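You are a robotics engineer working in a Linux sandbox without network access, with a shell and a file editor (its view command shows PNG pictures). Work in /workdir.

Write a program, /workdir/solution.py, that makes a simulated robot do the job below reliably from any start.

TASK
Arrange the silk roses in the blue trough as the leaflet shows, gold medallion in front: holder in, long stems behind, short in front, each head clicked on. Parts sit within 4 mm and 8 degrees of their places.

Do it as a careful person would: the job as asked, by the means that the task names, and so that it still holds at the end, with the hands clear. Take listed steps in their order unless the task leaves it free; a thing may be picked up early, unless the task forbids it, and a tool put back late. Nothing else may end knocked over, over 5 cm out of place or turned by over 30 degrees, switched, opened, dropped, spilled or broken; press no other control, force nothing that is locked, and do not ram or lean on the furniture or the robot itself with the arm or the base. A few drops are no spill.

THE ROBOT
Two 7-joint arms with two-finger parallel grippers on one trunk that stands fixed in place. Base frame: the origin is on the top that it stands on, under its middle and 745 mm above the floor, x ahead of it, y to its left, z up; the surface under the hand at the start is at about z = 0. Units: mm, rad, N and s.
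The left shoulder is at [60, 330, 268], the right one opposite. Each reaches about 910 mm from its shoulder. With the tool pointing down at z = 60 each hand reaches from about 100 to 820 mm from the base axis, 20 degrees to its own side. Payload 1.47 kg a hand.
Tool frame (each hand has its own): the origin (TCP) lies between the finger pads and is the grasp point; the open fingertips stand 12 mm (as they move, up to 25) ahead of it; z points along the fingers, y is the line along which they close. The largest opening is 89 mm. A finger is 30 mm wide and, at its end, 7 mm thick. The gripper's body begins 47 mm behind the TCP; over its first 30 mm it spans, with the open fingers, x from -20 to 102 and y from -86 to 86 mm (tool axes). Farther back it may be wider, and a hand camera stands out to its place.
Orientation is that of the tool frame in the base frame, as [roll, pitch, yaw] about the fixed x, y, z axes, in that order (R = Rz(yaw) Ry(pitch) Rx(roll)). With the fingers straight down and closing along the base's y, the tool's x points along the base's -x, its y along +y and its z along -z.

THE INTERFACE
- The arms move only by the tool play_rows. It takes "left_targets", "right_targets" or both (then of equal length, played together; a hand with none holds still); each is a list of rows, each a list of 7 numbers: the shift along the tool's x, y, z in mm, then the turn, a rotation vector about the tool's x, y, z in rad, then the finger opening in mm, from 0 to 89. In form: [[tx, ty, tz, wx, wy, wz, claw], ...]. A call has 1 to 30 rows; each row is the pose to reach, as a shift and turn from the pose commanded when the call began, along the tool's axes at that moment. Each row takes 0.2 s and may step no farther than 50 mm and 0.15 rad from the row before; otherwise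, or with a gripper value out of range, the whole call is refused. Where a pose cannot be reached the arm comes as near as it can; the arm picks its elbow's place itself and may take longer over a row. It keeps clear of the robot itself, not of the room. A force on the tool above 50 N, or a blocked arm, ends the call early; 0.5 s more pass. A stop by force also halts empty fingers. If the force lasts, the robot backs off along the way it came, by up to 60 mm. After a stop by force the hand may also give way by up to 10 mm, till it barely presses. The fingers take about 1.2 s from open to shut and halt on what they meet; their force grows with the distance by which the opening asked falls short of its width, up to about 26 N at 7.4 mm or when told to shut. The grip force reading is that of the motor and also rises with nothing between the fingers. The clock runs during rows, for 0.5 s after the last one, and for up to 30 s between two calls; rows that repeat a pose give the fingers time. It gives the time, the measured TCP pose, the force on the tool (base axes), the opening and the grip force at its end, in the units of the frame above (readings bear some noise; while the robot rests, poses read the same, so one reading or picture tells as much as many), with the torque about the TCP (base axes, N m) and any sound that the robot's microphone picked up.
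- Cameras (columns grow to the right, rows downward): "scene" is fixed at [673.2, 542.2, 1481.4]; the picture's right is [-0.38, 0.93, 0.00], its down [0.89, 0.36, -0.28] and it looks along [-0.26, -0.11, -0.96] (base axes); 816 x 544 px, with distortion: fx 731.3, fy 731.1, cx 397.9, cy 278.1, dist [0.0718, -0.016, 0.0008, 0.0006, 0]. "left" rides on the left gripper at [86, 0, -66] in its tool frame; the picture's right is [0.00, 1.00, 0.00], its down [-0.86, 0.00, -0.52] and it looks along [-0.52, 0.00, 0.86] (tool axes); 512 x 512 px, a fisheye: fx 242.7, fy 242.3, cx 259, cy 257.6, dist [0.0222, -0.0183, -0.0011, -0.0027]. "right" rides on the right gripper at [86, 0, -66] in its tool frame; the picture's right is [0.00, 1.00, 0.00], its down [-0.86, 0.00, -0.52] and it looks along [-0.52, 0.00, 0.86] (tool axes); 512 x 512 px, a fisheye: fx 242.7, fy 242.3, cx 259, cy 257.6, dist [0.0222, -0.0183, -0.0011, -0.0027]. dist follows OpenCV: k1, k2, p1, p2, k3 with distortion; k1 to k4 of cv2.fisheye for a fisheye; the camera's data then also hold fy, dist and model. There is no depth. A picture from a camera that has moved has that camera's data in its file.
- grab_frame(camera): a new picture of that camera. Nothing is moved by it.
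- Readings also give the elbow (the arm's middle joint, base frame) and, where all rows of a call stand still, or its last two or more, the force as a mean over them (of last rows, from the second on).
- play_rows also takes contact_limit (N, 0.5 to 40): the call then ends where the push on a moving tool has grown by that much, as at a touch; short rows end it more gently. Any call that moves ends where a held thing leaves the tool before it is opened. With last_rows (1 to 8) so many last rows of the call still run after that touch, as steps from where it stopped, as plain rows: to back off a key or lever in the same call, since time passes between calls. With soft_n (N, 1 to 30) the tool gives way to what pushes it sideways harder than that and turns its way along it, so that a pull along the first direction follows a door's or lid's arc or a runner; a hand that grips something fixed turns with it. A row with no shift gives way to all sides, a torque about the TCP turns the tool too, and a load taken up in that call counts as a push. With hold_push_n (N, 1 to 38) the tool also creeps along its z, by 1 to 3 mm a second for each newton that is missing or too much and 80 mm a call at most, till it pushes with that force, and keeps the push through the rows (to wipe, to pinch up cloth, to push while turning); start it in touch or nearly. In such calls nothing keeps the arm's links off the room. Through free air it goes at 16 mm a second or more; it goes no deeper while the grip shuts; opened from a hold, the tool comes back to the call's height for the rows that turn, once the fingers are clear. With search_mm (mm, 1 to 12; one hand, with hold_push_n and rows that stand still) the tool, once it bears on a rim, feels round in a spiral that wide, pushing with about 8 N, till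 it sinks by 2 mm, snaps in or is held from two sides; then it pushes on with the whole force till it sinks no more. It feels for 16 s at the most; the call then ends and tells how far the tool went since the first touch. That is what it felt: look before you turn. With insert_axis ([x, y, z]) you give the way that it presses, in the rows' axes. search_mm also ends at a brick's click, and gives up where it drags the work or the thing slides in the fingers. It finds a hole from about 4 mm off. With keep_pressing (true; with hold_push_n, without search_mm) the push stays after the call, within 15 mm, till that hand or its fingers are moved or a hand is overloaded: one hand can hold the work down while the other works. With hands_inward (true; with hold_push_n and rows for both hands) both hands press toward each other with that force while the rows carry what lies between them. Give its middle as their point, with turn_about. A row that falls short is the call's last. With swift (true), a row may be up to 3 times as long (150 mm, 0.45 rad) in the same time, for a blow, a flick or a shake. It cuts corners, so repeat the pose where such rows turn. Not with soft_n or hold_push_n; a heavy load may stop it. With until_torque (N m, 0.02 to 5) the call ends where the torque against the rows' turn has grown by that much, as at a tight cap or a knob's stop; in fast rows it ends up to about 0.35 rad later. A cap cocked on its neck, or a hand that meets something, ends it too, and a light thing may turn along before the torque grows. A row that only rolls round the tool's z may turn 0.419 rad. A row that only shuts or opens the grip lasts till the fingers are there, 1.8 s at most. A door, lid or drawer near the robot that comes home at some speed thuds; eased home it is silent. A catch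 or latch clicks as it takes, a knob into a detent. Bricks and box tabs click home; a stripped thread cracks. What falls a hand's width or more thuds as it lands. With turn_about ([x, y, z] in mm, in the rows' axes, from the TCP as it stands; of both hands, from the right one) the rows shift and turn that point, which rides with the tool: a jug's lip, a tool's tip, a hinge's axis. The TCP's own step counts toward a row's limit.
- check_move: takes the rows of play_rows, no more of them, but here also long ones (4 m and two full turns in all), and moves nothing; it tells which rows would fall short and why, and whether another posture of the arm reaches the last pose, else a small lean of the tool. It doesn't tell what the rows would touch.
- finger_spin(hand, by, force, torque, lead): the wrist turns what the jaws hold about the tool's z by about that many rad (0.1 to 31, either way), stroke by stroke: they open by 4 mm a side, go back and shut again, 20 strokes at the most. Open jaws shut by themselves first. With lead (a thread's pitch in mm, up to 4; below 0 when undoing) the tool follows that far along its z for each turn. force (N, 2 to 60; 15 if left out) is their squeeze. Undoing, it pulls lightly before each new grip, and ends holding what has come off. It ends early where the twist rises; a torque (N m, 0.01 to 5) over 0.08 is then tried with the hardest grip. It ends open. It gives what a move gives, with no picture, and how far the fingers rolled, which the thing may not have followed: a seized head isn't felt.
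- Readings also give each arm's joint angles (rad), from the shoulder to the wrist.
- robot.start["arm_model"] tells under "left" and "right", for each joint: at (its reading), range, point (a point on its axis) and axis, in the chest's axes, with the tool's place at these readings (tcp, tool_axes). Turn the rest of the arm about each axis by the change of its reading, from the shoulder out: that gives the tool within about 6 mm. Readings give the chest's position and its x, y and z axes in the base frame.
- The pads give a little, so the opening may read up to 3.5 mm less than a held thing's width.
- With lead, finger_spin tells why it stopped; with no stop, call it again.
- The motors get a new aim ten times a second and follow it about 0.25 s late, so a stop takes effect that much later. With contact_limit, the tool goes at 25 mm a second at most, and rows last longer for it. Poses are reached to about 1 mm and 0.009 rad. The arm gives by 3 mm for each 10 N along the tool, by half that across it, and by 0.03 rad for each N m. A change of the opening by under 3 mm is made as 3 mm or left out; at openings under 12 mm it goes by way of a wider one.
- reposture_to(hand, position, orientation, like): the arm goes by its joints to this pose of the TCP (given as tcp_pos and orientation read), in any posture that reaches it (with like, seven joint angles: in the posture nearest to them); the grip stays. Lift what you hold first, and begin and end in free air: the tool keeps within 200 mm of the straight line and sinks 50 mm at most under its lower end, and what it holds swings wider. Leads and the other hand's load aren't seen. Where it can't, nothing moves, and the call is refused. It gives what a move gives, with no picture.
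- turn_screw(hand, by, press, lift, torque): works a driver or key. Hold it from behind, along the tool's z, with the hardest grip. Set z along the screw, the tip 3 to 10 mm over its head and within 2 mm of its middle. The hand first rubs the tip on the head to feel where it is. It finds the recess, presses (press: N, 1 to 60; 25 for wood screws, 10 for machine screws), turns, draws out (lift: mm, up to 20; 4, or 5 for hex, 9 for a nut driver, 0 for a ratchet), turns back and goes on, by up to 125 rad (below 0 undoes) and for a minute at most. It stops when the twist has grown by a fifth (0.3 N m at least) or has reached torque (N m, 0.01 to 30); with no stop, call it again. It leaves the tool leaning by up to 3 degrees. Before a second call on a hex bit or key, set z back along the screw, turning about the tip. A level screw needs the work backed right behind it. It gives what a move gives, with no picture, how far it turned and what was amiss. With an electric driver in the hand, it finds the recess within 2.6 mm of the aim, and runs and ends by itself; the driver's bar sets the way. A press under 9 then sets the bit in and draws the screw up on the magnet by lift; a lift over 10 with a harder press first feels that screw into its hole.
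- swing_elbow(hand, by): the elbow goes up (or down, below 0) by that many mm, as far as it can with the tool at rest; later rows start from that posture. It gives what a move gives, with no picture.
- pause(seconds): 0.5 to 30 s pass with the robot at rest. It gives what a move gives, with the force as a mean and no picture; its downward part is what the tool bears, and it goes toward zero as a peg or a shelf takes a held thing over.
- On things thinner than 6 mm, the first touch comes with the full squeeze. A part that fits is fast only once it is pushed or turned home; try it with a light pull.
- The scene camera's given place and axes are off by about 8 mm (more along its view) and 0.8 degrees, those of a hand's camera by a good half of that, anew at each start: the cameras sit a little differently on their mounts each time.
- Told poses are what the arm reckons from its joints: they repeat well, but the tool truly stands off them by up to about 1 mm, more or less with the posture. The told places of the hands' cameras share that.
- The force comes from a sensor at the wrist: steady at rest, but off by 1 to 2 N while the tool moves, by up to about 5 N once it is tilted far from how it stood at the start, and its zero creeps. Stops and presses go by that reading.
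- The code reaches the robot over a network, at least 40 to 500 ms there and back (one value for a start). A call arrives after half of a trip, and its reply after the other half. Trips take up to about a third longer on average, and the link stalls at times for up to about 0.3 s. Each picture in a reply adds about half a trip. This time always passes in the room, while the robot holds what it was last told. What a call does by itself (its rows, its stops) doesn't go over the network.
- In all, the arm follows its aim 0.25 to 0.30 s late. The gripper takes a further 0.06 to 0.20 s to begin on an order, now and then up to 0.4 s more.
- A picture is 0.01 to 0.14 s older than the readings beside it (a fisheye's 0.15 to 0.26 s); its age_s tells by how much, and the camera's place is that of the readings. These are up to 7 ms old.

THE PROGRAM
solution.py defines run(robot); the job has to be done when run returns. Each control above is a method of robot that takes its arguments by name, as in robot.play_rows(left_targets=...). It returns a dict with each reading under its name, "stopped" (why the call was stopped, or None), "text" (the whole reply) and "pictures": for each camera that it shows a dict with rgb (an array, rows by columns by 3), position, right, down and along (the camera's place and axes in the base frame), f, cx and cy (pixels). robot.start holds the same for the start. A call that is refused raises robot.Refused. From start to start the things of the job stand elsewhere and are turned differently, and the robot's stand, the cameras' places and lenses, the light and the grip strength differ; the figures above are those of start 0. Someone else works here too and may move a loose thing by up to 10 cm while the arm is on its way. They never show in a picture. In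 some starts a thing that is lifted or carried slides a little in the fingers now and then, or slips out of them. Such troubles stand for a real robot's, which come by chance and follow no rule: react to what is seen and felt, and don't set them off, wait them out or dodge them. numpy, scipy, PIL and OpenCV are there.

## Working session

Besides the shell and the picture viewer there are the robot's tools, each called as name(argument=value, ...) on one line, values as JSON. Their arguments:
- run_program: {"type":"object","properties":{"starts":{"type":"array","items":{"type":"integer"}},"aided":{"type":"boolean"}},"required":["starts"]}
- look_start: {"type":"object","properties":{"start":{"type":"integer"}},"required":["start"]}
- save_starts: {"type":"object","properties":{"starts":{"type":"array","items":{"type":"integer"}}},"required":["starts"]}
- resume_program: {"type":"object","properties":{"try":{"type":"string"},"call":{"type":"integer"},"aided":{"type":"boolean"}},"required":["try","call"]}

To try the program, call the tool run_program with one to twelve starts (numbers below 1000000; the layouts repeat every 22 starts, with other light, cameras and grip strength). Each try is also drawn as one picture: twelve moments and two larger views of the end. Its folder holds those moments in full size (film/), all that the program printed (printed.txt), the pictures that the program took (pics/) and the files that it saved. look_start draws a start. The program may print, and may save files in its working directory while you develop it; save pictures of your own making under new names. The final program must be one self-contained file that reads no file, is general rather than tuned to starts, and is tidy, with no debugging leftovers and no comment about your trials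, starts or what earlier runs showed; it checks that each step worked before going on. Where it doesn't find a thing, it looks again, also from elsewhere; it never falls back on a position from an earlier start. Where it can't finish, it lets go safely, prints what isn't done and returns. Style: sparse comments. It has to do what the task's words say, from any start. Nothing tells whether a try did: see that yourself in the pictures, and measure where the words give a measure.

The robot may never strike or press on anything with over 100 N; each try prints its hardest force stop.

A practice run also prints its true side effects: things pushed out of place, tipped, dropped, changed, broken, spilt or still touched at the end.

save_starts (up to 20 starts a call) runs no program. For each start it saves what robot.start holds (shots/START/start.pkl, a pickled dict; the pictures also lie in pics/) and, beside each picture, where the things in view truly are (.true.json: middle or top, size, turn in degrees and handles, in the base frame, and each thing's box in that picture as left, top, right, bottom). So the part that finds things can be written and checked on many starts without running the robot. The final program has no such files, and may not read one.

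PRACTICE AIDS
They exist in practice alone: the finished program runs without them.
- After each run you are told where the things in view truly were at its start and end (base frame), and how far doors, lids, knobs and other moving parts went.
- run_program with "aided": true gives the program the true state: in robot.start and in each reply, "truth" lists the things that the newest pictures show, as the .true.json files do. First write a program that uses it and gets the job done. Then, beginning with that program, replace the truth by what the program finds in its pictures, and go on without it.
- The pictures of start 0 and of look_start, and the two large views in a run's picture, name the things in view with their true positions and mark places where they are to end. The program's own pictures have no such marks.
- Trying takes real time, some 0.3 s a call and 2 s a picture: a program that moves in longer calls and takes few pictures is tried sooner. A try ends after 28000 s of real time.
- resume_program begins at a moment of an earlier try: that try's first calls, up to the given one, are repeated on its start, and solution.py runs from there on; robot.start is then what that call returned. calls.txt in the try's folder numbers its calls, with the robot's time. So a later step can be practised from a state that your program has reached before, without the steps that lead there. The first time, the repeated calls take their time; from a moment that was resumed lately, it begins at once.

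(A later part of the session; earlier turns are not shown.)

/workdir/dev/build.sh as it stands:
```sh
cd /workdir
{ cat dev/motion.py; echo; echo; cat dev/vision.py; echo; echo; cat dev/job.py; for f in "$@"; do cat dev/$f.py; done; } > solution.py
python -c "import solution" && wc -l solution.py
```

run_program(starts=[460,454,456,451,440,447,450,444,449,458,442])

```text
start 460: the program ran to its end; ended at 813 s after 527 calls; force stops 0; side effects: none; picture: runs/049_start460/film.png
truly, at the start (base frame, mm): blue flower trough middle [388.0, 239.0, 47.0], turned 46.0 degrees; green stem holder middle [492.0, 138.0, 43.0], turned 46.0 degrees; long rose stem middle [140.0, 21.0, 73.0], turned 136.0 degrees; long rose stem middle [192.0, 74.0, 73.0], turned 136.0 degrees; long rose stem middle [245.0, 128.0, 73.0], turned 136.0 degrees; short rose stem middle [233.0, -70.0, 56.0], turned 136.0 degrees; short rose stem middle [285.0, -16.0, 56.0], turned 136.0 degrees; short rose stem middle [338.0, 37.0, 56.0], turned 136.0 degrees; white silk rose middle [643.0, 349.0, 42.0], turned 46.0 degrees; red silk rose middle [500.0, 375.0, 42.0], turned 46.0 degrees; white silk rose middle [615.0, 492.0, 42.0], turned 46.0 degrees; pink silk rose middle [586.0, 291.0, 42.0], turned 46.0 degrees; yellow silk rose middle [701.0, 408.0, 42.0], turned 46.0 degrees; pink silk rose middle [558.0, 433.0, 42.0], turned 46.0 degrees; rose leaflet middle [334.0, 631.0, 133.0], turned 56.0 degrees; brown work board middle [421.0, 208.0, 16.0], turned 46.0 degrees
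truly, at the end (base frame, mm): blue flower trough middle [389.0, 239.0, 47.0], turned 46.0 degrees; green stem holder middle [389.0, 238.0, 70.0], turned 46.0 degrees; long rose stem middle [324.0, 210.0, 108.0], turned 45.0 degrees; long rose stem middle [415.0, 304.0, 108.0], turned 45.0 degrees; short rose stem middle [363.0, 172.0, 91.0], turned 46.0 degrees; short rose stem middle [456.0, 266.0, 91.0], turned 46.0 degrees; short rose stem middle [410.0, 219.0, 91.0], turned 45.0 degrees; white silk rose middle [324.0, 210.0, 185.0], turned 45.0 degrees; red silk rose middle [369.0, 258.0, 185.0], turned 45.0 degrees; white silk rose middle [415.0, 304.0, 185.0], turned 28.0 degrees; pink silk rose middle [363.0, 172.0, 150.0], turned 45.0 degrees; yellow silk rose middle [410.0, 219.0, 150.0], turned 45.0 degrees; pink silk rose middle [456.0, 266.0, 150.0], turned 33.0 degrees; brown work board middle [421.0, 208.0, 16.0], turned 46.0 degrees; rose leaflet middle [334.0, 631.0, 133.0], turned 56.0 degrees

start 454: the program ran to its end; ended at 808 s after 510 calls; force stops 0; side effects: none; picture: runs/049_start454/film.png
truly, at the start (base frame, mm): blue flower trough middle [311.0, 327.0, 47.0], turned 91.0 degrees; green stem holder middle [456.0, 330.0, 43.0], turned 91.0 degrees; long rose stem middle [281.0, -21.0, 22.0], turned 55.0 degrees; long rose stem middle [291.0, 72.0, 73.0], turned -179.0 degrees; long rose stem middle [289.0, 147.0, 73.0], turned -179.0 degrees; short rose stem middle [422.0, -1.0, 56.0], turned -179.0 degrees; short rose stem middle [421.0, 74.0, 56.0], turned -179.0 degrees; short rose stem middle [419.0, 149.0, 56.0], turned -179.0 degrees; white silk rose middle [411.0, 586.0, 42.0], turned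 91.0 degrees; red silk rose middle [292.0, 502.0, 42.0], turned 91.0 degrees; white silk rose middle [289.0, 666.0, 42.0], turned 91.0 degrees; pink silk rose middle [412.0, 504.0, 42.0], turned 91.0 degrees; yellow silk rose middle [409.0, 668.0, 42.0], turned 91.0 degrees; pink silk rose middle [291.0, 584.0, 42.0], turned 91.0 degrees; brown work board middle [356.0, 328.0, 16.0], turned 91.0 degrees
truly, at the end (base frame, mm): blue flower trough middle [311.0, 327.0, 47.0], turned 91.0 degrees; green stem holder middle [310.0, 328.0, 70.0], turned 90.0 degrees; long rose stem middle [283.0, 262.0, 108.0], turned -91.0 degrees; long rose stem middle [283.0, 393.0, 108.0], turned 91.0 degrees; long rose stem middle [283.0, 328.0, 108.0], turned 90.0 degrees; short rose stem middle [338.0, 262.0, 91.0], turned 90.0 degrees; short rose stem middle [337.0, 394.0, 91.0], turned 90.0 degrees; short rose stem middle [338.0, 328.0, 91.0], turned 91.0 degrees; white silk rose middle [283.0, 262.0, 185.0], turned 91.0 degrees; red silk rose middle [283.0, 328.0, 185.0], turned 91.0 degrees; white silk rose middle [283.0, 393.0, 185.0], turned 92.0 degrees; pink silk rose middle [338.0, 262.0, 150.0], turned 92.0 degrees; yellow silk rose middle [338.0, 328.0, 150.0], turned 92.0 degrees; pink silk rose middle [337.0, 394.0, 150.0], turned 91.0 degrees; brown work board middle [356.0, 328.0, 16.0], turned 91.0 degrees

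start 456: the program ran to its end; ended at 1015 s after 532 calls; force stops 0; side effects: none; picture: runs/049_start456/film.png
truly, at the start (base frame, mm): blue flower trough middle [299.0, 312.0, 47.0], turned 90.0 degrees; green stem holder middle [444.0, 312.0, 43.0], turned 90.0 degrees; long rose stem middle [276.0, -18.0, 73.0], turned -180.0 degrees; long rose stem middle [276.0, 57.0, 73.0], turned -180.0 degrees; long rose stem middle [275.0, 132.0, 73.0], turned -180.0 degrees; short rose stem middle [471.0, -80.0, 11.0], turned 58.0 degrees; short rose stem middle [406.0, 57.0, 56.0], turned -180.0 degrees; short rose stem middle [405.0, 132.0, 56.0], turned -180.0 degrees; white silk rose middle [403.0, 569.0, 42.0], turned 90.0 degrees; red silk rose middle [284.0, 487.0, 42.0], turned 90.0 degrees; white silk rose middle [283.0, 651.0, 42.0], turned 90.0 degrees; pink silk rose middle [404.0, 487.0, 42.0], turned 90.0 degrees; yellow silk rose middle [403.0, 651.0, 42.0], turned 90.0 degrees; pink silk rose middle [283.0, 569.0, 42.0], turned 90.0 degrees; brown work board middle [344.0, 312.0, 16.0], turned 90.0 degrees
truly, at the end (base frame, mm): blue flower trough middle [300.0, 312.0, 47.0], turned 90.0 degrees; green stem holder middle [299.0, 312.0, 70.0], turned 90.0 degrees; long rose stem middle [271.0, 246.0, 108.0], turned 90.0 degrees; long rose stem middle [271.0, 377.0, 108.0], turned 89.0 degrees; long rose stem middle [271.0, 312.0, 108.0], turned 89.0 degrees; short rose stem middle [327.0, 246.0, 91.0], turned -90.0 degrees; short rose stem middle [327.0, 378.0, 91.0], turned 90.0 degrees; short rose stem middle [328.0, 312.0, 91.0], turned 89.0 degrees; white silk rose middle [271.0, 246.0, 185.0], turned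 90.0 degrees; red silk rose middle [271.0, 312.0, 185.0], turned 90.0 degrees; white silk rose middle [271.0, 377.0, 185.0], turned 90.0 degrees; pink silk rose middle [327.0, 246.0, 150.0], turned 90.0 degrees; yellow silk rose middle [328.0, 312.0, 150.0], turned 90.0 degrees; pink silk rose middle [327.0, 378.0, 150.0], turned 90.0 degrees; brown work board middle [345.0, 312.0, 16.0], turned 90.0 degrees

start 451: the program ran to its end; ended at 979 s after 607 calls; force stops 0; side effects: none; picture: runs/049_start451/film.png
truly, at the start (base frame, mm): blue flower trough middle [263.0, 199.0, 47.0], turned -61.0 degrees; green stem holder middle [418.0, 238.0, 43.0], turned 91.0 degrees; long rose stem middle [254.0, -95.0, 73.0], turned -179.0 degrees; long rose stem middle [253.0, -20.0, 73.0], turned -179.0 degrees; long rose stem middle [252.0, 55.0, 73.0], turned -179.0 degrees; short rose stem middle [384.0, -92.0, 56.0], turned -179.0 degrees; short rose stem middle [383.0, -17.0, 56.0], turned -179.0 degrees; short rose stem middle [382.0, 58.0, 56.0], turned -179.0 degrees; white silk rose middle [373.0, 495.0, 42.0], turned 91.0 degrees; red silk rose middle [255.0, 410.0, 42.0], turned 91.0 degrees; white silk rose middle [252.0, 574.0, 42.0], turned 91.0 degrees; pink silk rose middle [375.0, 413.0, 42.0], turned 91.0 degrees; yellow silk rose middle [372.0, 577.0, 42.0], turned 91.0 degrees; pink silk rose middle [253.0, 492.0, 42.0], turned 91.0 degrees; brown work board middle [318.0, 237.0, 16.0], turned 91.0 degrees; rose leaflet middle [15.0, 646.0, 133.0], turned 93.0 degrees
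truly, at the end (base frame, mm): blue flower trough middle [263.0, 199.0, 47.0], turned -61.0 degrees; green stem holder middle [263.0, 199.0, 70.0], turned 120.0 degrees; long rose stem middle [254.0, 270.0, 108.0], turned -62.0 degrees; long rose stem middle [321.0, 155.0, 108.0], turned -63.0 degrees; long rose stem middle [286.0, 213.0, 108.0], turned -61.0 degrees; short rose stem middle [206.0, 242.0, 91.0], turned -60.0 degrees; short rose stem middle [271.0, 128.0, 91.0], turned -60.0 degrees; short rose stem middle [239.0, 186.0, 91.0], turned -60.0 degrees; white silk rose middle [254.0, 270.0, 185.0], turned -60.0 degrees; red silk rose middle [286.0, 213.0, 185.0], turned -60.0 degrees; white silk rose middle [321.0, 155.0, 185.0], turned 120.0 degrees; pink silk rose middle [206.0, 242.0, 150.0], turned -19.0 degrees; yellow silk rose middle [239.0, 186.0, 150.0], turned 121.0 degrees; pink silk rose middle [271.0, 128.0, 150.0], turned 120.0 degrees; brown work board middle [318.0, 237.0, 16.0], turned 91.0 degrees

start 440: the program ran to its end; ended at 707 s after 477 calls; force stops 0; side effects: none; picture: runs/049_start440/film.png
truly, at the start (base frame, mm): blue flower trough middle [280.0, 357.0, 47.0], turned 123.0 degrees; green stem holder middle [439.0, 349.0, 43.0], turned 93.0 degrees; long rose stem middle [286.0, 11.0, 73.0], turned -177.0 degrees; long rose stem middle [282.0, 86.0, 73.0], turned -177.0 degrees; long rose stem middle [279.0, 161.0, 73.0], turned -177.0 degrees; short rose stem middle [416.0, 17.0, 56.0], turned -177.0 degrees; short rose stem middle [412.0, 92.0, 56.0], turned -177.0 degrees; short rose stem middle [408.0, 167.0, 56.0], turned -177.0 degrees; white silk rose middle [386.0, 604.0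, 42.0], turned 93.0 degrees; red silk rose middle [270.0, 516.0, 42.0], turned 93.0 degrees; white silk rose middle [262.0, 679.0, 42.0], turned 93.0 degrees; pink silk rose middle [390.0, 522.0, 42.0], turned 93.0 degrees; yellow silk rose middle [382.0, 686.0, 42.0], turned 93.0 degrees; pink silk rose middle [266.0, 598.0, 42.0], turned 93.0 degrees; brown work board middle [339.0, 344.0, 16.0], turned 93.0 degrees; rose leaflet middle [-14.0, 673.0, 133.0], turned 87.0 degrees
truly, at the end (base frame, mm): blue flower trough middle [280.0, 357.0, 47.0], turned 123.0 degrees; green stem holder middle [279.0, 358.0, 70.0], turned 124.0 degrees; long rose stem middle [293.0, 289.0, 108.0], turned 123.0 degrees; long rose stem middle [218.0, 398.0, 108.0], turned 123.0 degrees; long rose stem middle [256.0, 343.0, 108.0], turned 124.0 degrees; short rose stem middle [339.0, 320.0, 91.0], turned 124.0 degrees; short rose stem middle [266.0, 429.0, 91.0], turned 125.0 degrees; short rose stem middle [302.0, 374.0, 91.0], turned 123.0 degrees; white silk rose middle [293.0, 289.0, 185.0], turned 123.0 degrees; red silk rose middle [256.0, 343.0, 185.0], turned 123.0 degrees; white silk rose middle [218.0, 398.0, 185.0], turned 122.0 degrees; pink silk rose middle [339.0, 320.0, 150.0], turned 123.0 degrees; yellow silk rose middle [302.0, 374.0, 150.0], turned 122.0 degrees; pink silk rose middle [266.0, 429.0, 150.0], turned 123.0 degrees; brown work board middle [339.0, 344.0, 16.0], turned 93.0 degrees

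start 447: the program ran to its end; ended at 799 s after 472 calls; force stops 0; side effects: none; picture: runs/049_start447/film.png
truly, at the start (base frame, mm): blue flower trough middle [309.0, 347.0, 47.0], turned 92.0 degrees; green stem holder middle [455.0, 376.0, 43.0], turned -105.0 degrees; long rose stem middle [296.0, 16.0, 73.0], turned -178.0 degrees; long rose stem middle [293.0, 91.0, 73.0], turned -178.0 degrees; long rose stem middle [290.0, 166.0, 73.0], turned -178.0 degrees; short rose stem middle [426.0, 21.0, 56.0], turned -178.0 degrees; short rose stem middle [423.0, 96.0, 56.0], turned -178.0 degrees; short rose stem middle [420.0, 171.0, 56.0], turned -178.0 degrees; white silk rose middle [405.0, 608.0, 42.0], turned 92.0 degrees; red silk rose middle [288.0, 521.0, 42.0], turned 92.0 degrees; white silk rose middle [283.0, 685.0, 42.0], turned 92.0 degrees; pink silk rose middle [408.0, 526.0, 42.0], turned 92.0 degrees; yellow silk rose middle [403.0, 689.0, 42.0], turned 92.0 degrees; pink silk rose middle [285.0, 603.0, 42.0], turned 92.0 degrees; brown work board middle [354.0, 349.0, 16.0], turned 92.0 degrees; rose leaflet middle [23.0, 639.0, 133.0], turned 95.0 degrees
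truly, at the end (base frame, mm): blue flower trough middle [309.0, 347.0, 47.0], turned 92.0 degrees; green stem holder middle [310.0, 348.0, 70.0], turned -88.0 degrees; long rose stem middle [284.0, 281.0, 108.0], turned 91.0 degrees; long rose stem middle [280.0, 413.0, 108.0], turned 91.0 degrees; long rose stem middle [282.0, 346.0, 108.0], turned 91.0 degrees; short rose stem middle [340.0, 283.0, 91.0], turned 91.0 degrees; short rose stem middle [336.0, 415.0, 91.0], turned 92.0 degrees; short rose stem middle [337.0, 349.0, 91.0], turned 93.0 degrees; white silk rose middle [284.0, 281.0, 185.0], turned 92.0 degrees; red silk rose middle [282.0, 346.0, 185.0], turned 92.0 degrees; white silk rose middle [280.0, 413.0, 185.0], turned 92.0 degrees; pink silk rose middle [340.0, 283.0, 150.0], turned 91.0 degrees; yellow silk rose middle [337.0, 349.0, 150.0], turned 92.0 degrees; pink silk rose middle [336.0, 415.0, 150.0], turned 91.0 degrees; brown work board middle [354.0, 349.0, 16.0], turned 92.0 degrees; rose leaflet middle [34.0, 661.0, 133.0], turned 96.0 degrees

start 450: the program ran to its end; ended at 721 s after 466 calls; force stops 0; side effects: none; picture: runs/049_start450/film.png
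truly, at the start (base frame, mm): blue flower trough middle [257.0, 328.0, 47.0], turned -75.0 degrees; green stem holder middle [421.0, 311.0, 43.0], turned 92.0 degrees; long rose stem middle [262.0, -25.0, 73.0], turned -178.0 degrees; long rose stem middle [260.0, 50.0, 73.0], turned -178.0 degrees; long rose stem middle [257.0, 125.0, 73.0], turned -178.0 degrees; short rose stem middle [392.0, -20.0, 56.0], turned -178.0 degrees; short rose stem middle [390.0, 54.0, 56.0], turned -178.0 degrees; short rose stem middle [387.0, 129.0, 56.0], turned -178.0 degrees; white silk rose middle [372.0, 566.0, 42.0], turned 92.0 degrees; red silk rose middle [255.0, 480.0, 42.0], turned 92.0 degrees; white silk rose middle [249.0, 644.0, 42.0], turned 92.0 degrees; pink silk rose middle [375.0, 484.0, 42.0], turned 92.0 degrees; yellow silk rose middle [369.0, 648.0, 42.0], turned 92.0 degrees; pink silk rose middle [252.0, 562.0, 42.0], turned 92.0 degrees; brown work board middle [321.0, 307.0, 16.0], turned 92.0 degrees
truly, at the end (base frame, mm): blue flower trough middle [257.0, 328.0, 47.0], turned -75.0 degrees; green stem holder middle [256.0, 328.0, 70.0], turned 105.0 degrees; long rose stem middle [265.0, 399.0, 108.0], turned -76.0 degrees; long rose stem middle [300.0, 272.0, 108.0], turned -75.0 degrees; long rose stem middle [284.0, 336.0, 108.0], turned -76.0 degrees; short rose stem middle [212.0, 385.0, 91.0], turned -75.0 degrees; short rose stem middle [246.0, 258.0, 91.0], turned -72.0 degrees; white silk rose middle [265.0, 399.0, 185.0], turned -75.0 degrees; red silk rose middle [284.0, 336.0, 185.0], turned -75.0 degrees; white silk rose middle [300.0, 272.0, 185.0], turned -75.0 degrees; pink silk rose middle [212.0, 385.0, 150.0], turned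 -85.0 degrees; yellow silk rose middle [229.0, 322.0, 150.0], turned -83.0 degrees; pink silk rose middle [246.0, 258.0, 150.0], turned -74.0 degrees; brown work board middle [321.0, 307.0, 16.0], turned 92.0 degrees

start 444: the program ran to its end; ended at 715 s after 427 calls; force stops 0; side effects: none; picture: runs/049_start444/film.png
truly, at the start (base frame, mm): blue flower trough middle [257.0, 279.0, 47.0], turned 91.0 degrees; green stem holder middle [402.0, 281.0, 43.0], turned 91.0 degrees; long rose stem middle [236.0, -51.0, 73.0], turned -179.0 degrees; long rose stem middle [235.0, 24.0, 73.0], turned -179.0 degrees; long rose stem middle [234.0, 99.0, 73.0], turned -179.0 degrees; short rose stem middle [366.0, -50.0, 56.0], turned -179.0 degrees; short rose stem middle [365.0, 25.0, 56.0], turned -179.0 degrees; short rose stem middle [364.0, 100.0, 56.0], turned -179.0 degrees; white silk rose middle [360.0, 537.0, 42.0], turned 91.0 degrees; red silk rose middle [240.0, 454.0, 42.0], turned 91.0 degrees; white silk rose middle [239.0, 618.0, 42.0], turned 91.0 degrees; pink silk rose middle [360.0, 455.0, 42.0], turned 91.0 degrees; yellow silk rose middle [359.0, 619.0, 42.0], turned 91.0 degrees; pink silk rose middle [240.0, 536.0, 42.0], turned 91.0 degrees; rose leaflet middle [-23.0, 678.0, 133.0], turned 84.0 degrees; brown work board middle [302.0, 280.0, 16.0], turned 91.0 degrees
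truly, at the end (base frame, mm): blue flower trough middle [257.0, 279.0, 47.0], turned 91.0 degrees; green stem holder middle [258.0, 279.0, 70.0], turned 90.0 degrees; long rose stem middle [229.0, 214.0, 108.0], turned 90.0 degrees; long rose stem middle [231.0, 345.0, 108.0], turned 90.0 degrees; long rose stem middle [229.0, 279.0, 108.0], turned 89.0 degrees; short rose stem middle [285.0, 213.0, 91.0], turned 90.0 degrees; short rose stem middle [286.0, 345.0, 91.0], turned 91.0 degrees; short rose stem middle [285.0, 279.0, 91.0], turned 91.0 degrees; white silk rose middle [229.0, 214.0, 185.0], turned 88.0 degrees; red silk rose middle [229.0, 279.0, 185.0], turned 88.0 degrees; white silk rose middle [231.0, 345.0, 185.0], turned 89.0 degrees; pink silk rose middle [285.0, 213.0, 150.0], turned 88.0 degrees; yellow silk rose middle [285.0, 279.0, 150.0], turned 88.0 degrees; pink silk rose middle [286.0, 345.0, 150.0], turned 88.0 degrees; brown work board middle [302.0, 280.0, 16.0], turned 91.0 degrees

start 449: the program ran to its end; ended at 725 s after 476 calls; force stops 0; side effects: none; picture: runs/049_start449/film.png
truly, at the start (base frame, mm): blue flower trough middle [303.0, 331.0, 47.0], turned 87.0 degrees; green stem holder middle [448.0, 323.0, 43.0], turned 87.0 degrees; long rose stem middle [260.0, 2.0, 73.0], turned 177.0 degrees; long rose stem middle [264.0, 77.0, 73.0], turned 177.0 degrees; long rose stem middle [268.0, 152.0, 73.0], turned 177.0 degrees; short rose stem middle [370.0, -22.0, 56.0], turned -40.0 degrees; short rose stem middle [394.0, 70.0, 56.0], turned 177.0 degrees; short rose stem middle [396.0, 161.0, 56.0], turned 15.0 degrees; white silk rose middle [422.0, 581.0, 42.0], turned 87.0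 degrees; red silk rose middle [298.0, 506.0, 42.0], turned 87.0 degrees; white silk rose middle [307.0, 670.0, 42.0], turned 87.0 degrees; pink silk rose middle [418.0, 500.0, 42.0], turned 87.0 degrees; yellow silk rose middle [427.0, 663.0, 42.0], turned 87.0 degrees; pink silk rose middle [303.0, 588.0, 42.0], turned 87.0 degrees; brown work board middle [348.0, 328.0, 16.0], turned 87.0 degrees
truly, at the end (base frame, mm): blue flower trough middle [303.0, 331.0, 47.0], turned 87.0 degrees; green stem holder middle [303.0, 331.0, 70.0], turned 87.0 degrees; long rose stem middle [272.0, 267.0, 108.0], turned 86.0 degrees; long rose stem middle [279.0, 398.0, 108.0], turned 88.0 degrees; short rose stem middle [327.0, 263.0, 91.0], turned 89.0 degrees; short rose stem middle [334.0, 395.0, 91.0], turned 87.0 degrees; white silk rose middle [272.0, 267.0, 185.0], turned 87.0 degrees; red silk rose middle [274.0, 333.0, 185.0], turned 87.0 degrees; white silk rose middle [279.0, 398.0, 185.0], turned 87.0 degrees; pink silk rose middle [327.0, 263.0, 150.0], turned 99.0 degrees; yellow silk rose middle [331.0, 330.0, 150.0], turned 98.0 degrees; pink silk rose middle [334.0, 395.0, 150.0], turned 87.0 degrees; brown work board middle [348.0, 328.0, 16.0], turned 87.0 degrees

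start 458: the program ran to its end; ended at 2851 s after 1508 calls; force stops 0; side effects: none; picture: runs/049_start458/film.png
truly, at the start (base frame, mm): blue flower trough middle [351.0, 300.0, 47.0], turned 90.0 degrees; green stem holder middle [496.0, 300.0, 43.0], turned 90.0 degrees; long rose stem middle [327.0, -30.0, 73.0], turned -180.0 degrees; long rose stem middle [327.0, 45.0, 73.0], turned -180.0 degrees; long rose stem middle [327.0, 120.0, 73.0], turned -180.0 degrees; short rose stem middle [440.0, -48.0, 56.0], turned -15.0 degrees; short rose stem middle [457.0, 45.0, 56.0], turned -180.0 degrees; short rose stem middle [457.0, 120.0, 56.0], turned -180.0 degrees; white silk rose middle [456.0, 557.0, 42.0], turned 90.0 degrees; red silk rose middle [336.0, 475.0, 42.0], turned 90.0 degrees; white silk rose middle [336.0, 639.0, 42.0], turned 90.0 degrees; pink silk rose middle [456.0, 475.0, 42.0], turned 90.0 degrees; yellow silk rose middle [456.0, 639.0, 42.0], turned 90.0 degrees; pink silk rose middle [336.0, 557.0, 42.0], turned 90.0 degrees; brown work board middle [396.0, 300.0, 16.0], turned 90.0 degrees
truly, at the end (base frame, mm): blue flower trough middle [351.0, 300.0, 47.0], turned 90.0 degrees; green stem holder middle [350.0, 300.0, 70.0], turned 90.0 degrees; long rose stem middle [450.0, 313.0, 18.0], turned -39.0 degrees; long rose stem middle [322.0, 299.0, 108.0], turned 91.0 degrees; long rose stem middle [322.0, 366.0, 108.0], turned 90.0 degrees; short rose stem middle [378.0, 300.0, 91.0], turned 91.0 degrees; short rose stem middle [378.0, 234.0, 91.0], turned -89.0 degrees; short rose stem middle [378.0, 367.0, 91.0], turned -93.0 degrees; white silk rose middle [456.0, 557.0, 42.0], turned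 90.0 degrees; red silk rose middle [322.0, 300.0, 185.0], turned 90.0 degrees; white silk rose middle [336.0, 639.0, 42.0], turned 90.0 degrees; pink silk rose middle [378.0, 234.0, 150.0], turned 90.0 degrees; yellow silk rose middle [378.0, 300.0, 150.0], turned 90.0 degrees; pink silk rose middle [378.0, 367.0, 150.0], turned 90.0 degrees; brown work board middle [396.0, 300.0, 16.0], turned 90.0 degrees
long stem: the stem doesn't go into its hole
long stem: the stem isn't where it was
long stem: the stem isn't where it was
long stem: the hand touched something
long stem: the grip missed (long)
long stem: the hand touched something
long stem: there is no room for the hand at the stem
long stem: the grip missed (long)
long stem: the hand touched something
long stem: the stem isn't where it was
long stem: the hand touched something
long stem: the trough doesn't stay put
short stem: the trough doesn't stay put
short stem: the trough doesn't stay put
long stem: the trough doesn't stay put
checking a stem: the stem isn't in its hole
white head: none is seen
white head: none is seen
white head: none is seen
white head: none is seen
not done: long stem in place 1
not done: white head in place 1
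not done: white head in place 5

start 442: the program ran to its end; ended at 723 s after 478 calls; force stops 0; side effects: none; picture: runs/049_start442/film.png
truly, at the start (base frame, mm): blue flower trough middle [305.0, 311.0, 47.0], turned 89.0 degrees; green stem holder middle [450.0, 308.0, 43.0], turned 89.0 degrees; long rose stem middle [272.0, -18.0, 73.0], turned 179.0 degrees; long rose stem middle [274.0, 57.0, 73.0], turned 179.0 degrees; long rose stem middle [276.0, 132.0, 73.0], turned 179.0 degrees; short rose stem middle [402.0, -21.0, 56.0], turned 179.0 degrees; short rose stem middle [404.0, 54.0, 56.0], turned 179.0 degrees; short rose stem middle [406.0, 129.0, 56.0], turned 179.0 degrees; white silk rose middle [416.0, 566.0, 42.0], turned 89.0 degrees; red silk rose middle [295.0, 487.0, 42.0], turned 89.0 degrees; white silk rose middle [299.0, 651.0, 42.0], turned 89.0 degrees; pink silk rose middle [414.0, 484.0, 42.0], turned 89.0 degrees; yellow silk rose middle [419.0, 648.0, 42.0], turned 89.0 degrees; pink silk rose middle [297.0, 569.0, 42.0], turned 89.0 degrees; brown work board middle [350.0, 310.0, 16.0], turned 89.0 degrees
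truly, at the end (base frame, mm): blue flower trough middle [305.0, 311.0, 47.0], turned 89.0 degrees; green stem holder middle [306.0, 311.0, 70.0], turned 88.0 degrees; long rose stem middle [276.0, 246.0, 108.0], turned 88.0 degrees; long rose stem middle [281.0, 378.0, 108.0], turned 89.0 degrees; long rose stem middle [278.0, 312.0, 108.0], turned 88.0 degrees; short rose stem middle [332.0, 244.0, 91.0], turned 88.0 degrees; short rose stem middle [336.0, 376.0, 91.0], turned 88.0 degrees; short rose stem middle [334.0, 310.0, 91.0], turned 88.0 degrees; white silk rose middle [276.0, 246.0, 185.0], turned 87.0 degrees; red silk rose middle [278.0, 312.0, 185.0], turned 87.0 degrees; white silk rose middle [281.0, 378.0, 185.0], turned 89.0 degrees; pink silk rose middle [332.0, 244.0, 150.0], turned 87.0 degrees; yellow silk rose middle [334.0, 310.0, 150.0], turned 99.0 degrees; pink silk rose middle [336.0, 376.0, 150.0], turned 88.0 degrees; brown work board middle [350.0, 310.0, 16.0], turned 89.0 degrees
```

```bash
cd /workdir && ls runs/049_start458 && ls runs/049_start458/pics | head -5 && ls runs/049_start458/pics | wc -l && head -c 1500 runs/049_start458/calls.txt; ls dev
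```

```text
calls.txt
film
film.png
pics
printed.txt
solution.py
000_left.json
000_left.png
000_right.json
000_right.png
000_scene.json
606
1 1.1 s play_rows
2 4.6 s play_rows
3 5.8 s play_rows
4 6.9 s play_rows
5 8.6 s reposture_to
6 8.9 s grab_frame
7 10.9 s reposture_to
8 11.2 s grab_frame
9 18.2 s reposture_to
10 18.6 s grab_frame
11 21.6 s reposture_to
12 21.9 s grab_frame
13 28.3 s reposture_to
14 34.5 s reposture_to
15 37.8 s reposture_to
16 38.1 s grab_frame
17 40.3 s reposture_to
18 40.6 s grab_frame
19 42.4 s reposture_to
20 42.8 s grab_frame
21 45.4 s reposture_to
22 45.8 s grab_frame
23 49.0 s reposture_to
24 54.5 s reposture_to
25 57.4 s reposture_to
26 57.7 s grab_frame
27 60.1 s reposture_to
28 66.3 s reposture_to
29 69.3 s reposture_to
30 69.6 s grab_frame
31 73.3 s reposture_to
32 73.6 s grab_frame
33 75.3 s reposture_to
34 75.7 s grab_frame
35 79.2 s reposture_to
36 79.5 s grab_frame
37 81.2 s reposture_to
38 81.5 s grab_frame
39 87.2 s reposture_to
40 87.6 s grab_frame
41 89.8 s play_rows
42 92.1 s reposture_to
43 92.5 s grab_frame
44 95.8 s reposture_to
45 96.2 s grab_frame
46 97.6 s play_rows
47 100.8 s reposture_to
48 101.1 s grab_frame
49 103.9 s reposture_to
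50 107.3 s play_rows
51 107.7 s grab_frame
52 110.9 s play_rows
53 113.1 s play_rows
54 115.2 s play_rows
55 117.1 s play_rows
56 119.0 s play_rows
57 119.3 s grab_frame
58 121.8 s reposture_to
59 123.9 s reposture_to
60 124.2 s grab_frame
61 127.2 s play_rows
62 127.6 s grab_frame
63 129.5 s play_rows
64 130.8 s play_rows
65 132.1 s play_rows
66 133.4 s play_rows
67 135.5 s play_rows
68 138.4 s play_rows
69 140.3 s play_rows
70 142.3 aid.py
aid2_body.py
build.sh
c3.npy
cam.py
data.py
dbg.py
drop.py
e1.py
e10.py
e11.py
e12.py
e2.py
e3.py
e4.py
e5.py
e6.py
e7.py
e8.py
e9.py
edit.py
final.py
final_v1.txt
hold.py
job.py
job_v1.bak
job_v2.bak
judge.py
kin.py
lay.py
lean.py
mont.py
motion.py
motion_v1.bak
motion_v2.bak
mounts.pkl
off.py
pecks.sh
pk.py
pk2.py
pk3.py
rec.sh
res.py
show.sh
solution_v3.bak
t1.py
t10.py
t11.py
t2.py
t3.py
t4.py
t5.py
t6.py
t7.py
t8.py
t9.py
tmp.py
u1.py
u10.py
u2.py
u3.py
u4.py
u5.py
u6.py
u7.py
u8.py
u9.py
vis0.py
vision.py
vision_v1.bak
vision_v2.bak
w1.py
w10.py
w11.py
w12.py
w13.py
w14.py
w15.py
w16.py
w2.py
w3.py
w4.py
w5.py
w6.py
w7.py
w8.py
w9.py
x1.py
x2.py
x3.py
x4.py
x5.py
x6.py
x7.py
x8.py
x9.py
xlib.py
y1.py
y2.py
y3.py
y4.py
y5.py
y6.py
y7.py
y8.py
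y9.py
z1.py
z10.py
z2.py
z3.py
z4.py
z5.py
z6.py
z7.py
z8.py
z9.py
```

View /workdir/runs/049_start458/film.png

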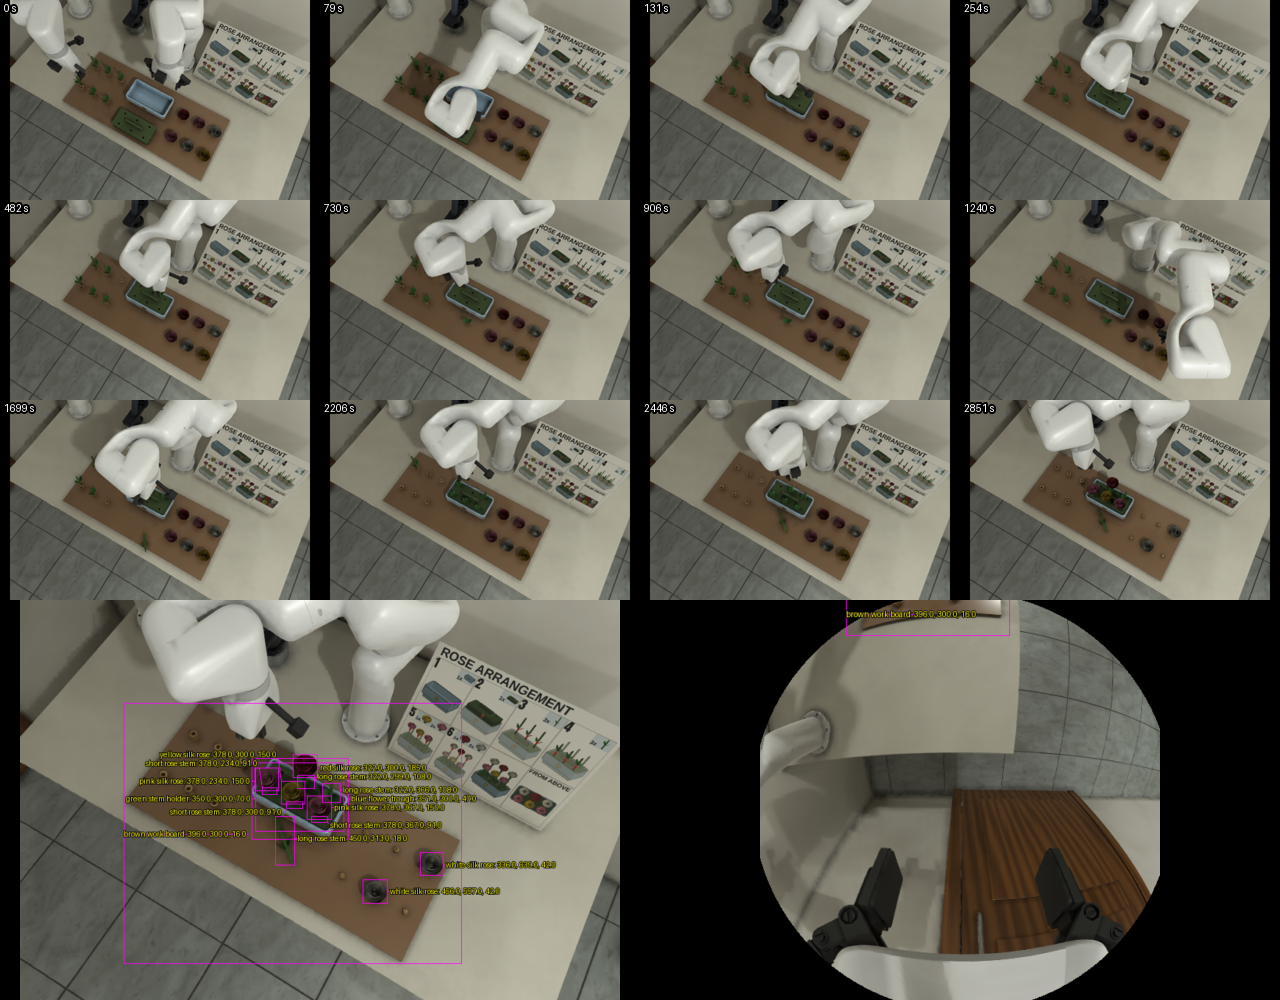

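```bash
cd /workdir && ls runs/049_start458/pics | sed -n 7,14p; cat dev/mont.py | head -30; cat dev/xlib.py | head -60; python - <<'EOF'
import glob,numpy as np
from PIL import Image
fs=sorted(glob.glob('runs/049_start458/pics/*_left.png'))
print(len(fs))
sel=[fs[i] for i in (4,6,8,15,21,23,25,26,27)]
ims=[np.array(Image.open(f).convert('RGB')) for f in sel]
for f,im in zip(sel,ims): print(f[-14:],np.median(im[470:495,215:300],(0,1)))
Image.fromarray(np.vstack([np.hstack(ims[k:k+3]) for k in (0,3,6)])).save('/tmp/m458.png')
EOF
```

```text
007_left.json
007_left.png
010_left.json
010_left.png
013_left.json
013_left.png
015_left.json
015_left.png
import sys,cv2,numpy as np,glob
def br(a,g=0.7):
    a=a.astype(np.float32)/255
    m=np.percentile(a.max(2),99)
    return np.clip((a/max(m,.2))**g*255,0,255).astype('uint8')
def mont(files,out,cols=3,scale=1,crop=None,g=0.7):
    ims=[]
    for f in files:
        a=cv2.imread(f) if isinstance(f,str) else f
        if crop: a=a[crop[1]:crop[3],crop[0]:crop[2]]
        a=br(a,g) if g else a
        a=cv2.resize(a,None,fx=scale,fy=scale,interpolation=cv2.INTER_CUBIC if scale>=1 else cv2.INTER_AREA)
        if isinstance(f,str): cv2.putText(a,f.split('/')[-1][:-4],(4,16),0,0.55,(0,255,255),1)
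        ims.append(a)
    h=max(a.shape[0] for a in ims); w=max(a.shape[1] for a in ims)
    ims=[np.pad(a,((0,h-a.shape[0]),(0,w-a.shape[1]),(0,0))) for a in ims]
    while len(ims)%cols: ims.append(np.zeros_like(ims[0]))
    cv2.imwrite(out,np.vstack([np.hstack(ims[i:i+cols]) for i in range(0,len(ims),cols)]))
import math, json, time
import numpy as np
import cv2
from scipy.spatial.transform import Rotation as Rot

def down(yaw):
    """tool pointing down, tool x along base heading yaw"""
    c, s = math.cos(yaw), math.sin(yaw)
    return np.array([[c, s, 0], [s, -c, 0], [0, 0, -1.0]])

def rotv(v):
    return Rot.from_rotvec(v).as_matrix()

class Arm:
    def __init__(s, robot, side):
        s.r, s.side = robot, side
        s.take(robot.start)
        s.cp, s.cR = s.p.copy(), s.R.copy()
        s.claw = min(89, s.gap)
    def take(s, rep):
        s.rep = rep
        s.p = np.array(rep[s.side + '_tcp_pos'], float)
        s.R = Rot.from_euler('xyz', rep[s.side + '_orientation']).as_matrix()
        s.gap = rep[s.side + '_finger_gap']
        s.F = np.array(rep[s.side + '_ft_force'], float)
        s.q = np.array(rep[s.side + '_joint angles'], float)
    def rows(s, p, R, claw, step=40, turn=0.14, rv=None):
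        d = s.cR.T @ (np.array(p, float) - s.cp)
        w = Rot.from_matrix(s.cR.T @ R).as_rotvec() if rv is None else rv
        n = max(1, math.ceil(np.linalg.norm(d) / step), math.ceil(np.linalg.norm(w) / turn))
        return [list(d * k / n) + list(w * k / n) + [claw] for k in range(1, n + 1)]
    def play(s, rows, **kw):
        rep = s.r.play_rows(**{s.side + '_targets': [[float(x) for x in r] for r in rows]}, **kw)
        s.take(rep)
        s.claw = rows[-1][6]
        if rep['stopped'] or kw.get('hold_push_n') or kw.get('soft_n'):
            pass
            s.cp, s.cR = s.p.copy(), s.R.copy()
        else:
            s.cp = s.cp + s.cR @ np.array(rows[-1][:3])
            s.cR = s.cR @ rotv(rows[-1][3:6])
        return rep
    def go(s, p=None, R=None, claw=None, step=40, hold=0, **kw):
        p = s.cp if p is None else p
        R = s.cR if R is None else R
        claw = s.claw if claw is None else claw
        rows = s.rows(p, R, claw, step)
        rows += [rows[-1]] * hold
        rep = s.play(rows[:30], **kw)
        if len(rows) > 30 and not rep['stopped']:
            return s.go(p, R, claw, step, hold, **kw)
        if kw: print(s.side, 'go', np.round(p, 1), 'at', s.p, 'F', s.F, 'gap', s.gap)
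        if not rep['stopped'] and not kw and np.linalg.norm(s.p - p) > 6: raise RuntimeError(rep['text'])
        return rep
    def look(s):
        return s.r.grab_frame(camera=s.side)

CAM_P = np.array([86., 0, -66])
CAM_A = np.array([-0.5171, 0, 0.856])
def cam_pose(pos, target, xhint):
301
s/015_left.png [127. 126. 114.]
s/024_left.png [113. 110. 101.]
s/029_left.png [124. 119. 107.]
s/053_left.png [110. 107.  96.]
s/080_left.png [109. 108.  95.]
s/095_left.png [95. 92. 82.]
/1002_left.png [123. 120. 108.]
/1004_left.png [114. 110.  99.]
/1006_left.png [115. 111. 100.]
```

View /tmp/m458.png

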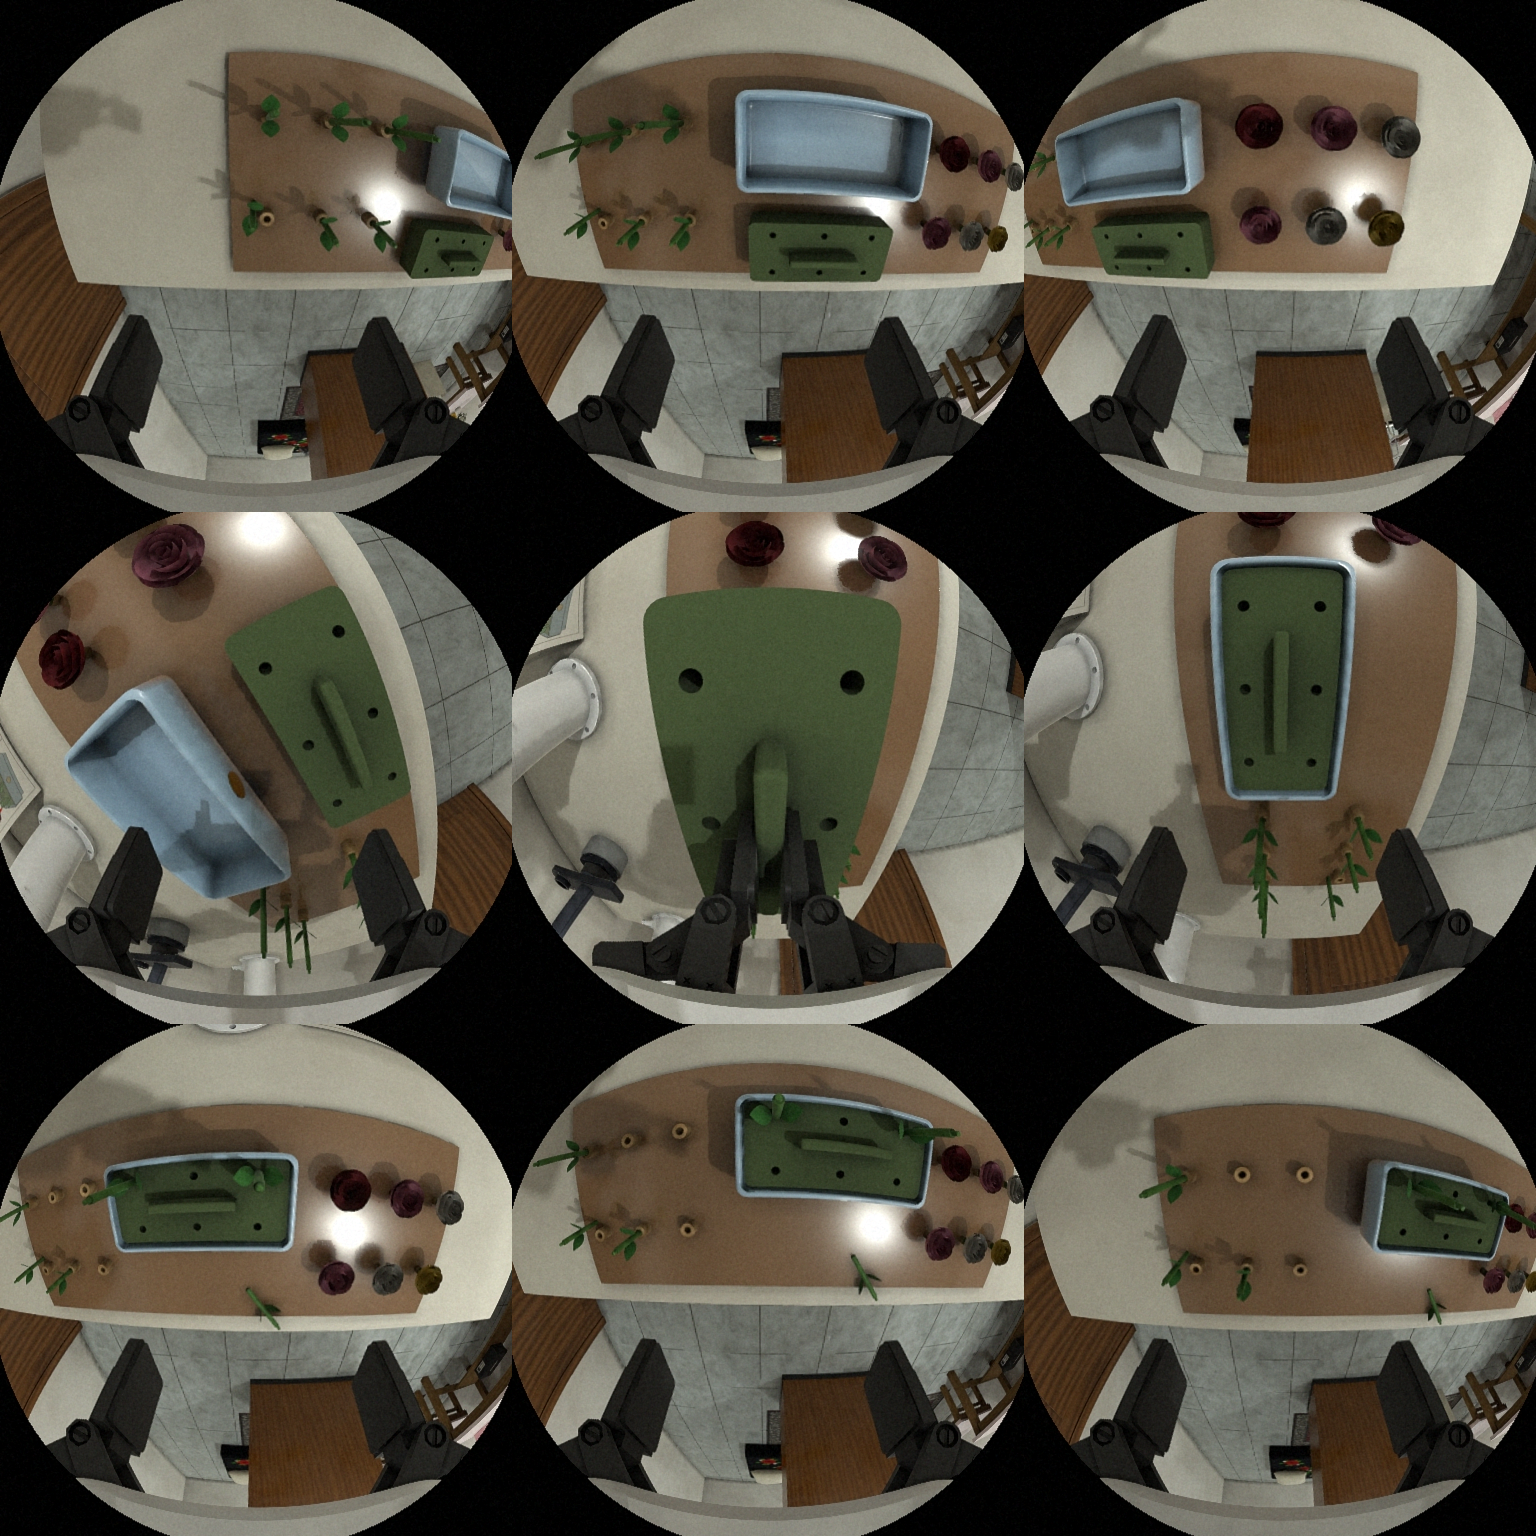

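```bash
cd /workdir && sh dev/build.sh dbg
```

```text
1396 solution.py
```

run_program(starts=[458], aided=true)

```text
start 458: the program ran to its end; ended at 3720 s after 1735 calls; force stops 0; side effects: none; picture: runs/050_start458/film.png
truly, at the start (base frame, mm): blue flower trough middle [351.0, 300.0, 47.0], turned 90.0 degrees; green stem holder middle [496.0, 300.0, 43.0], turned 90.0 degrees; long rose stem middle [327.0, -30.0, 73.0], turned -180.0 degrees; long rose stem middle [327.0, 45.0, 73.0], turned -180.0 degrees; long rose stem middle [327.0, 120.0, 73.0], turned -180.0 degrees; short rose stem middle [440.0, -48.0, 56.0], turned -15.0 degrees; short rose stem middle [457.0, 45.0, 56.0], turned -180.0 degrees; short rose stem middle [457.0, 120.0, 56.0], turned -180.0 degrees; white silk rose middle [456.0, 557.0, 42.0], turned 90.0 degrees; red silk rose middle [336.0, 475.0, 42.0], turned 90.0 degrees; white silk rose middle [336.0, 639.0, 42.0], turned 90.0 degrees; pink silk rose middle [456.0, 475.0, 42.0], turned 90.0 degrees; yellow silk rose middle [456.0, 639.0, 42.0], turned 90.0 degrees; pink silk rose middle [336.0, 557.0, 42.0], turned 90.0 degrees; brown work board middle [396.0, 300.0, 16.0], turned 90.0 degrees
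truly, at the end (base frame, mm): blue flower trough middle [355.0, 300.0, 47.0], turned 88.0 degrees; green stem holder middle [356.0, 301.0, 70.0], turned 87.0 degrees; long rose stem middle [332.0, 368.0, 108.0], turned 90.0 degrees; long rose stem middle [279.0, 365.0, 18.0], turned 12.0 degrees; long rose stem middle [328.0, 302.0, 108.0], turned -93.0 degrees; short rose stem middle [382.0, 234.0, 91.0], turned 89.0 degrees; short rose stem middle [388.0, 365.0, 91.0], turned 89.0 degrees; short rose stem middle [384.0, 300.0, 91.0], turned -91.0 degrees; white silk rose middle [456.0, 557.0, 42.0], turned 90.0 degrees; red silk rose middle [328.0, 303.0, 185.0], turned 88.0 degrees; white silk rose middle [336.0, 639.0, 42.0], turned 90.0 degrees; pink silk rose middle [382.0, 234.0, 150.0], turned 87.0 degrees; yellow silk rose middle [384.0, 300.0, 150.0], turned 87.0 degrees; pink silk rose middle [388.0, 365.0, 150.0], turned 88.0 degrees; brown work board middle [396.0, 300.0, 16.0], turned 90.0 degrees
long stem: the trough doesn't stay put
long stem: the grip missed (long)
long stem: the hand touched something
long stem: the stem isn't where it was
long stem: the hand touched something
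long stem: the stem isn't where it was
long stem: the hand touched something
long stem: the hand touched something
long stem: the grip missed (long)
long stem: the stem isn't where it was
long stem: the trough doesn't stay put
long stem: a place is out of reach
short stem: the trough doesn't stay put
short stem: the trough doesn't stay put
short stem: the trough doesn't stay put
short stem: the trough doesn't stay put
short stem: the trough doesn't stay put
short stem: the trough doesn't stay put
short stem: the trough doesn't stay put
letting go: there is no free place on the board
letting go: there is no free place on the board
short stem: the hand touched something
letting go: there is no free place on the board
letting go: there is no free place on the board
checking a stem: the stem isn't in its hole
long stem: the trough doesn't stay put
letting go: there is no free place on the board
letting go: there is no free place on the board
long stem: the stem isn't where it was
long stem: the trough doesn't stay put
letting go: there is no free place on the board
letting go: there is no free place on the board
long stem: the fingers don't get down beside the stem
short stem: the stem isn't where it was
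short stem: there is no free place on the board
letting go: there is no free place on the board
letting go: there is no free place on the board
short stem: there is no free place on the board
letting go: there is no free place on the board
letting go: there is no free place on the board
checking a stem: the stem isn't in its hole
white head: none is seen
white head: none is seen
white head: none is seen
white head: none is seen
not done: long stem in place 1
not done: white head in place 1
not done: white head in place 5
```

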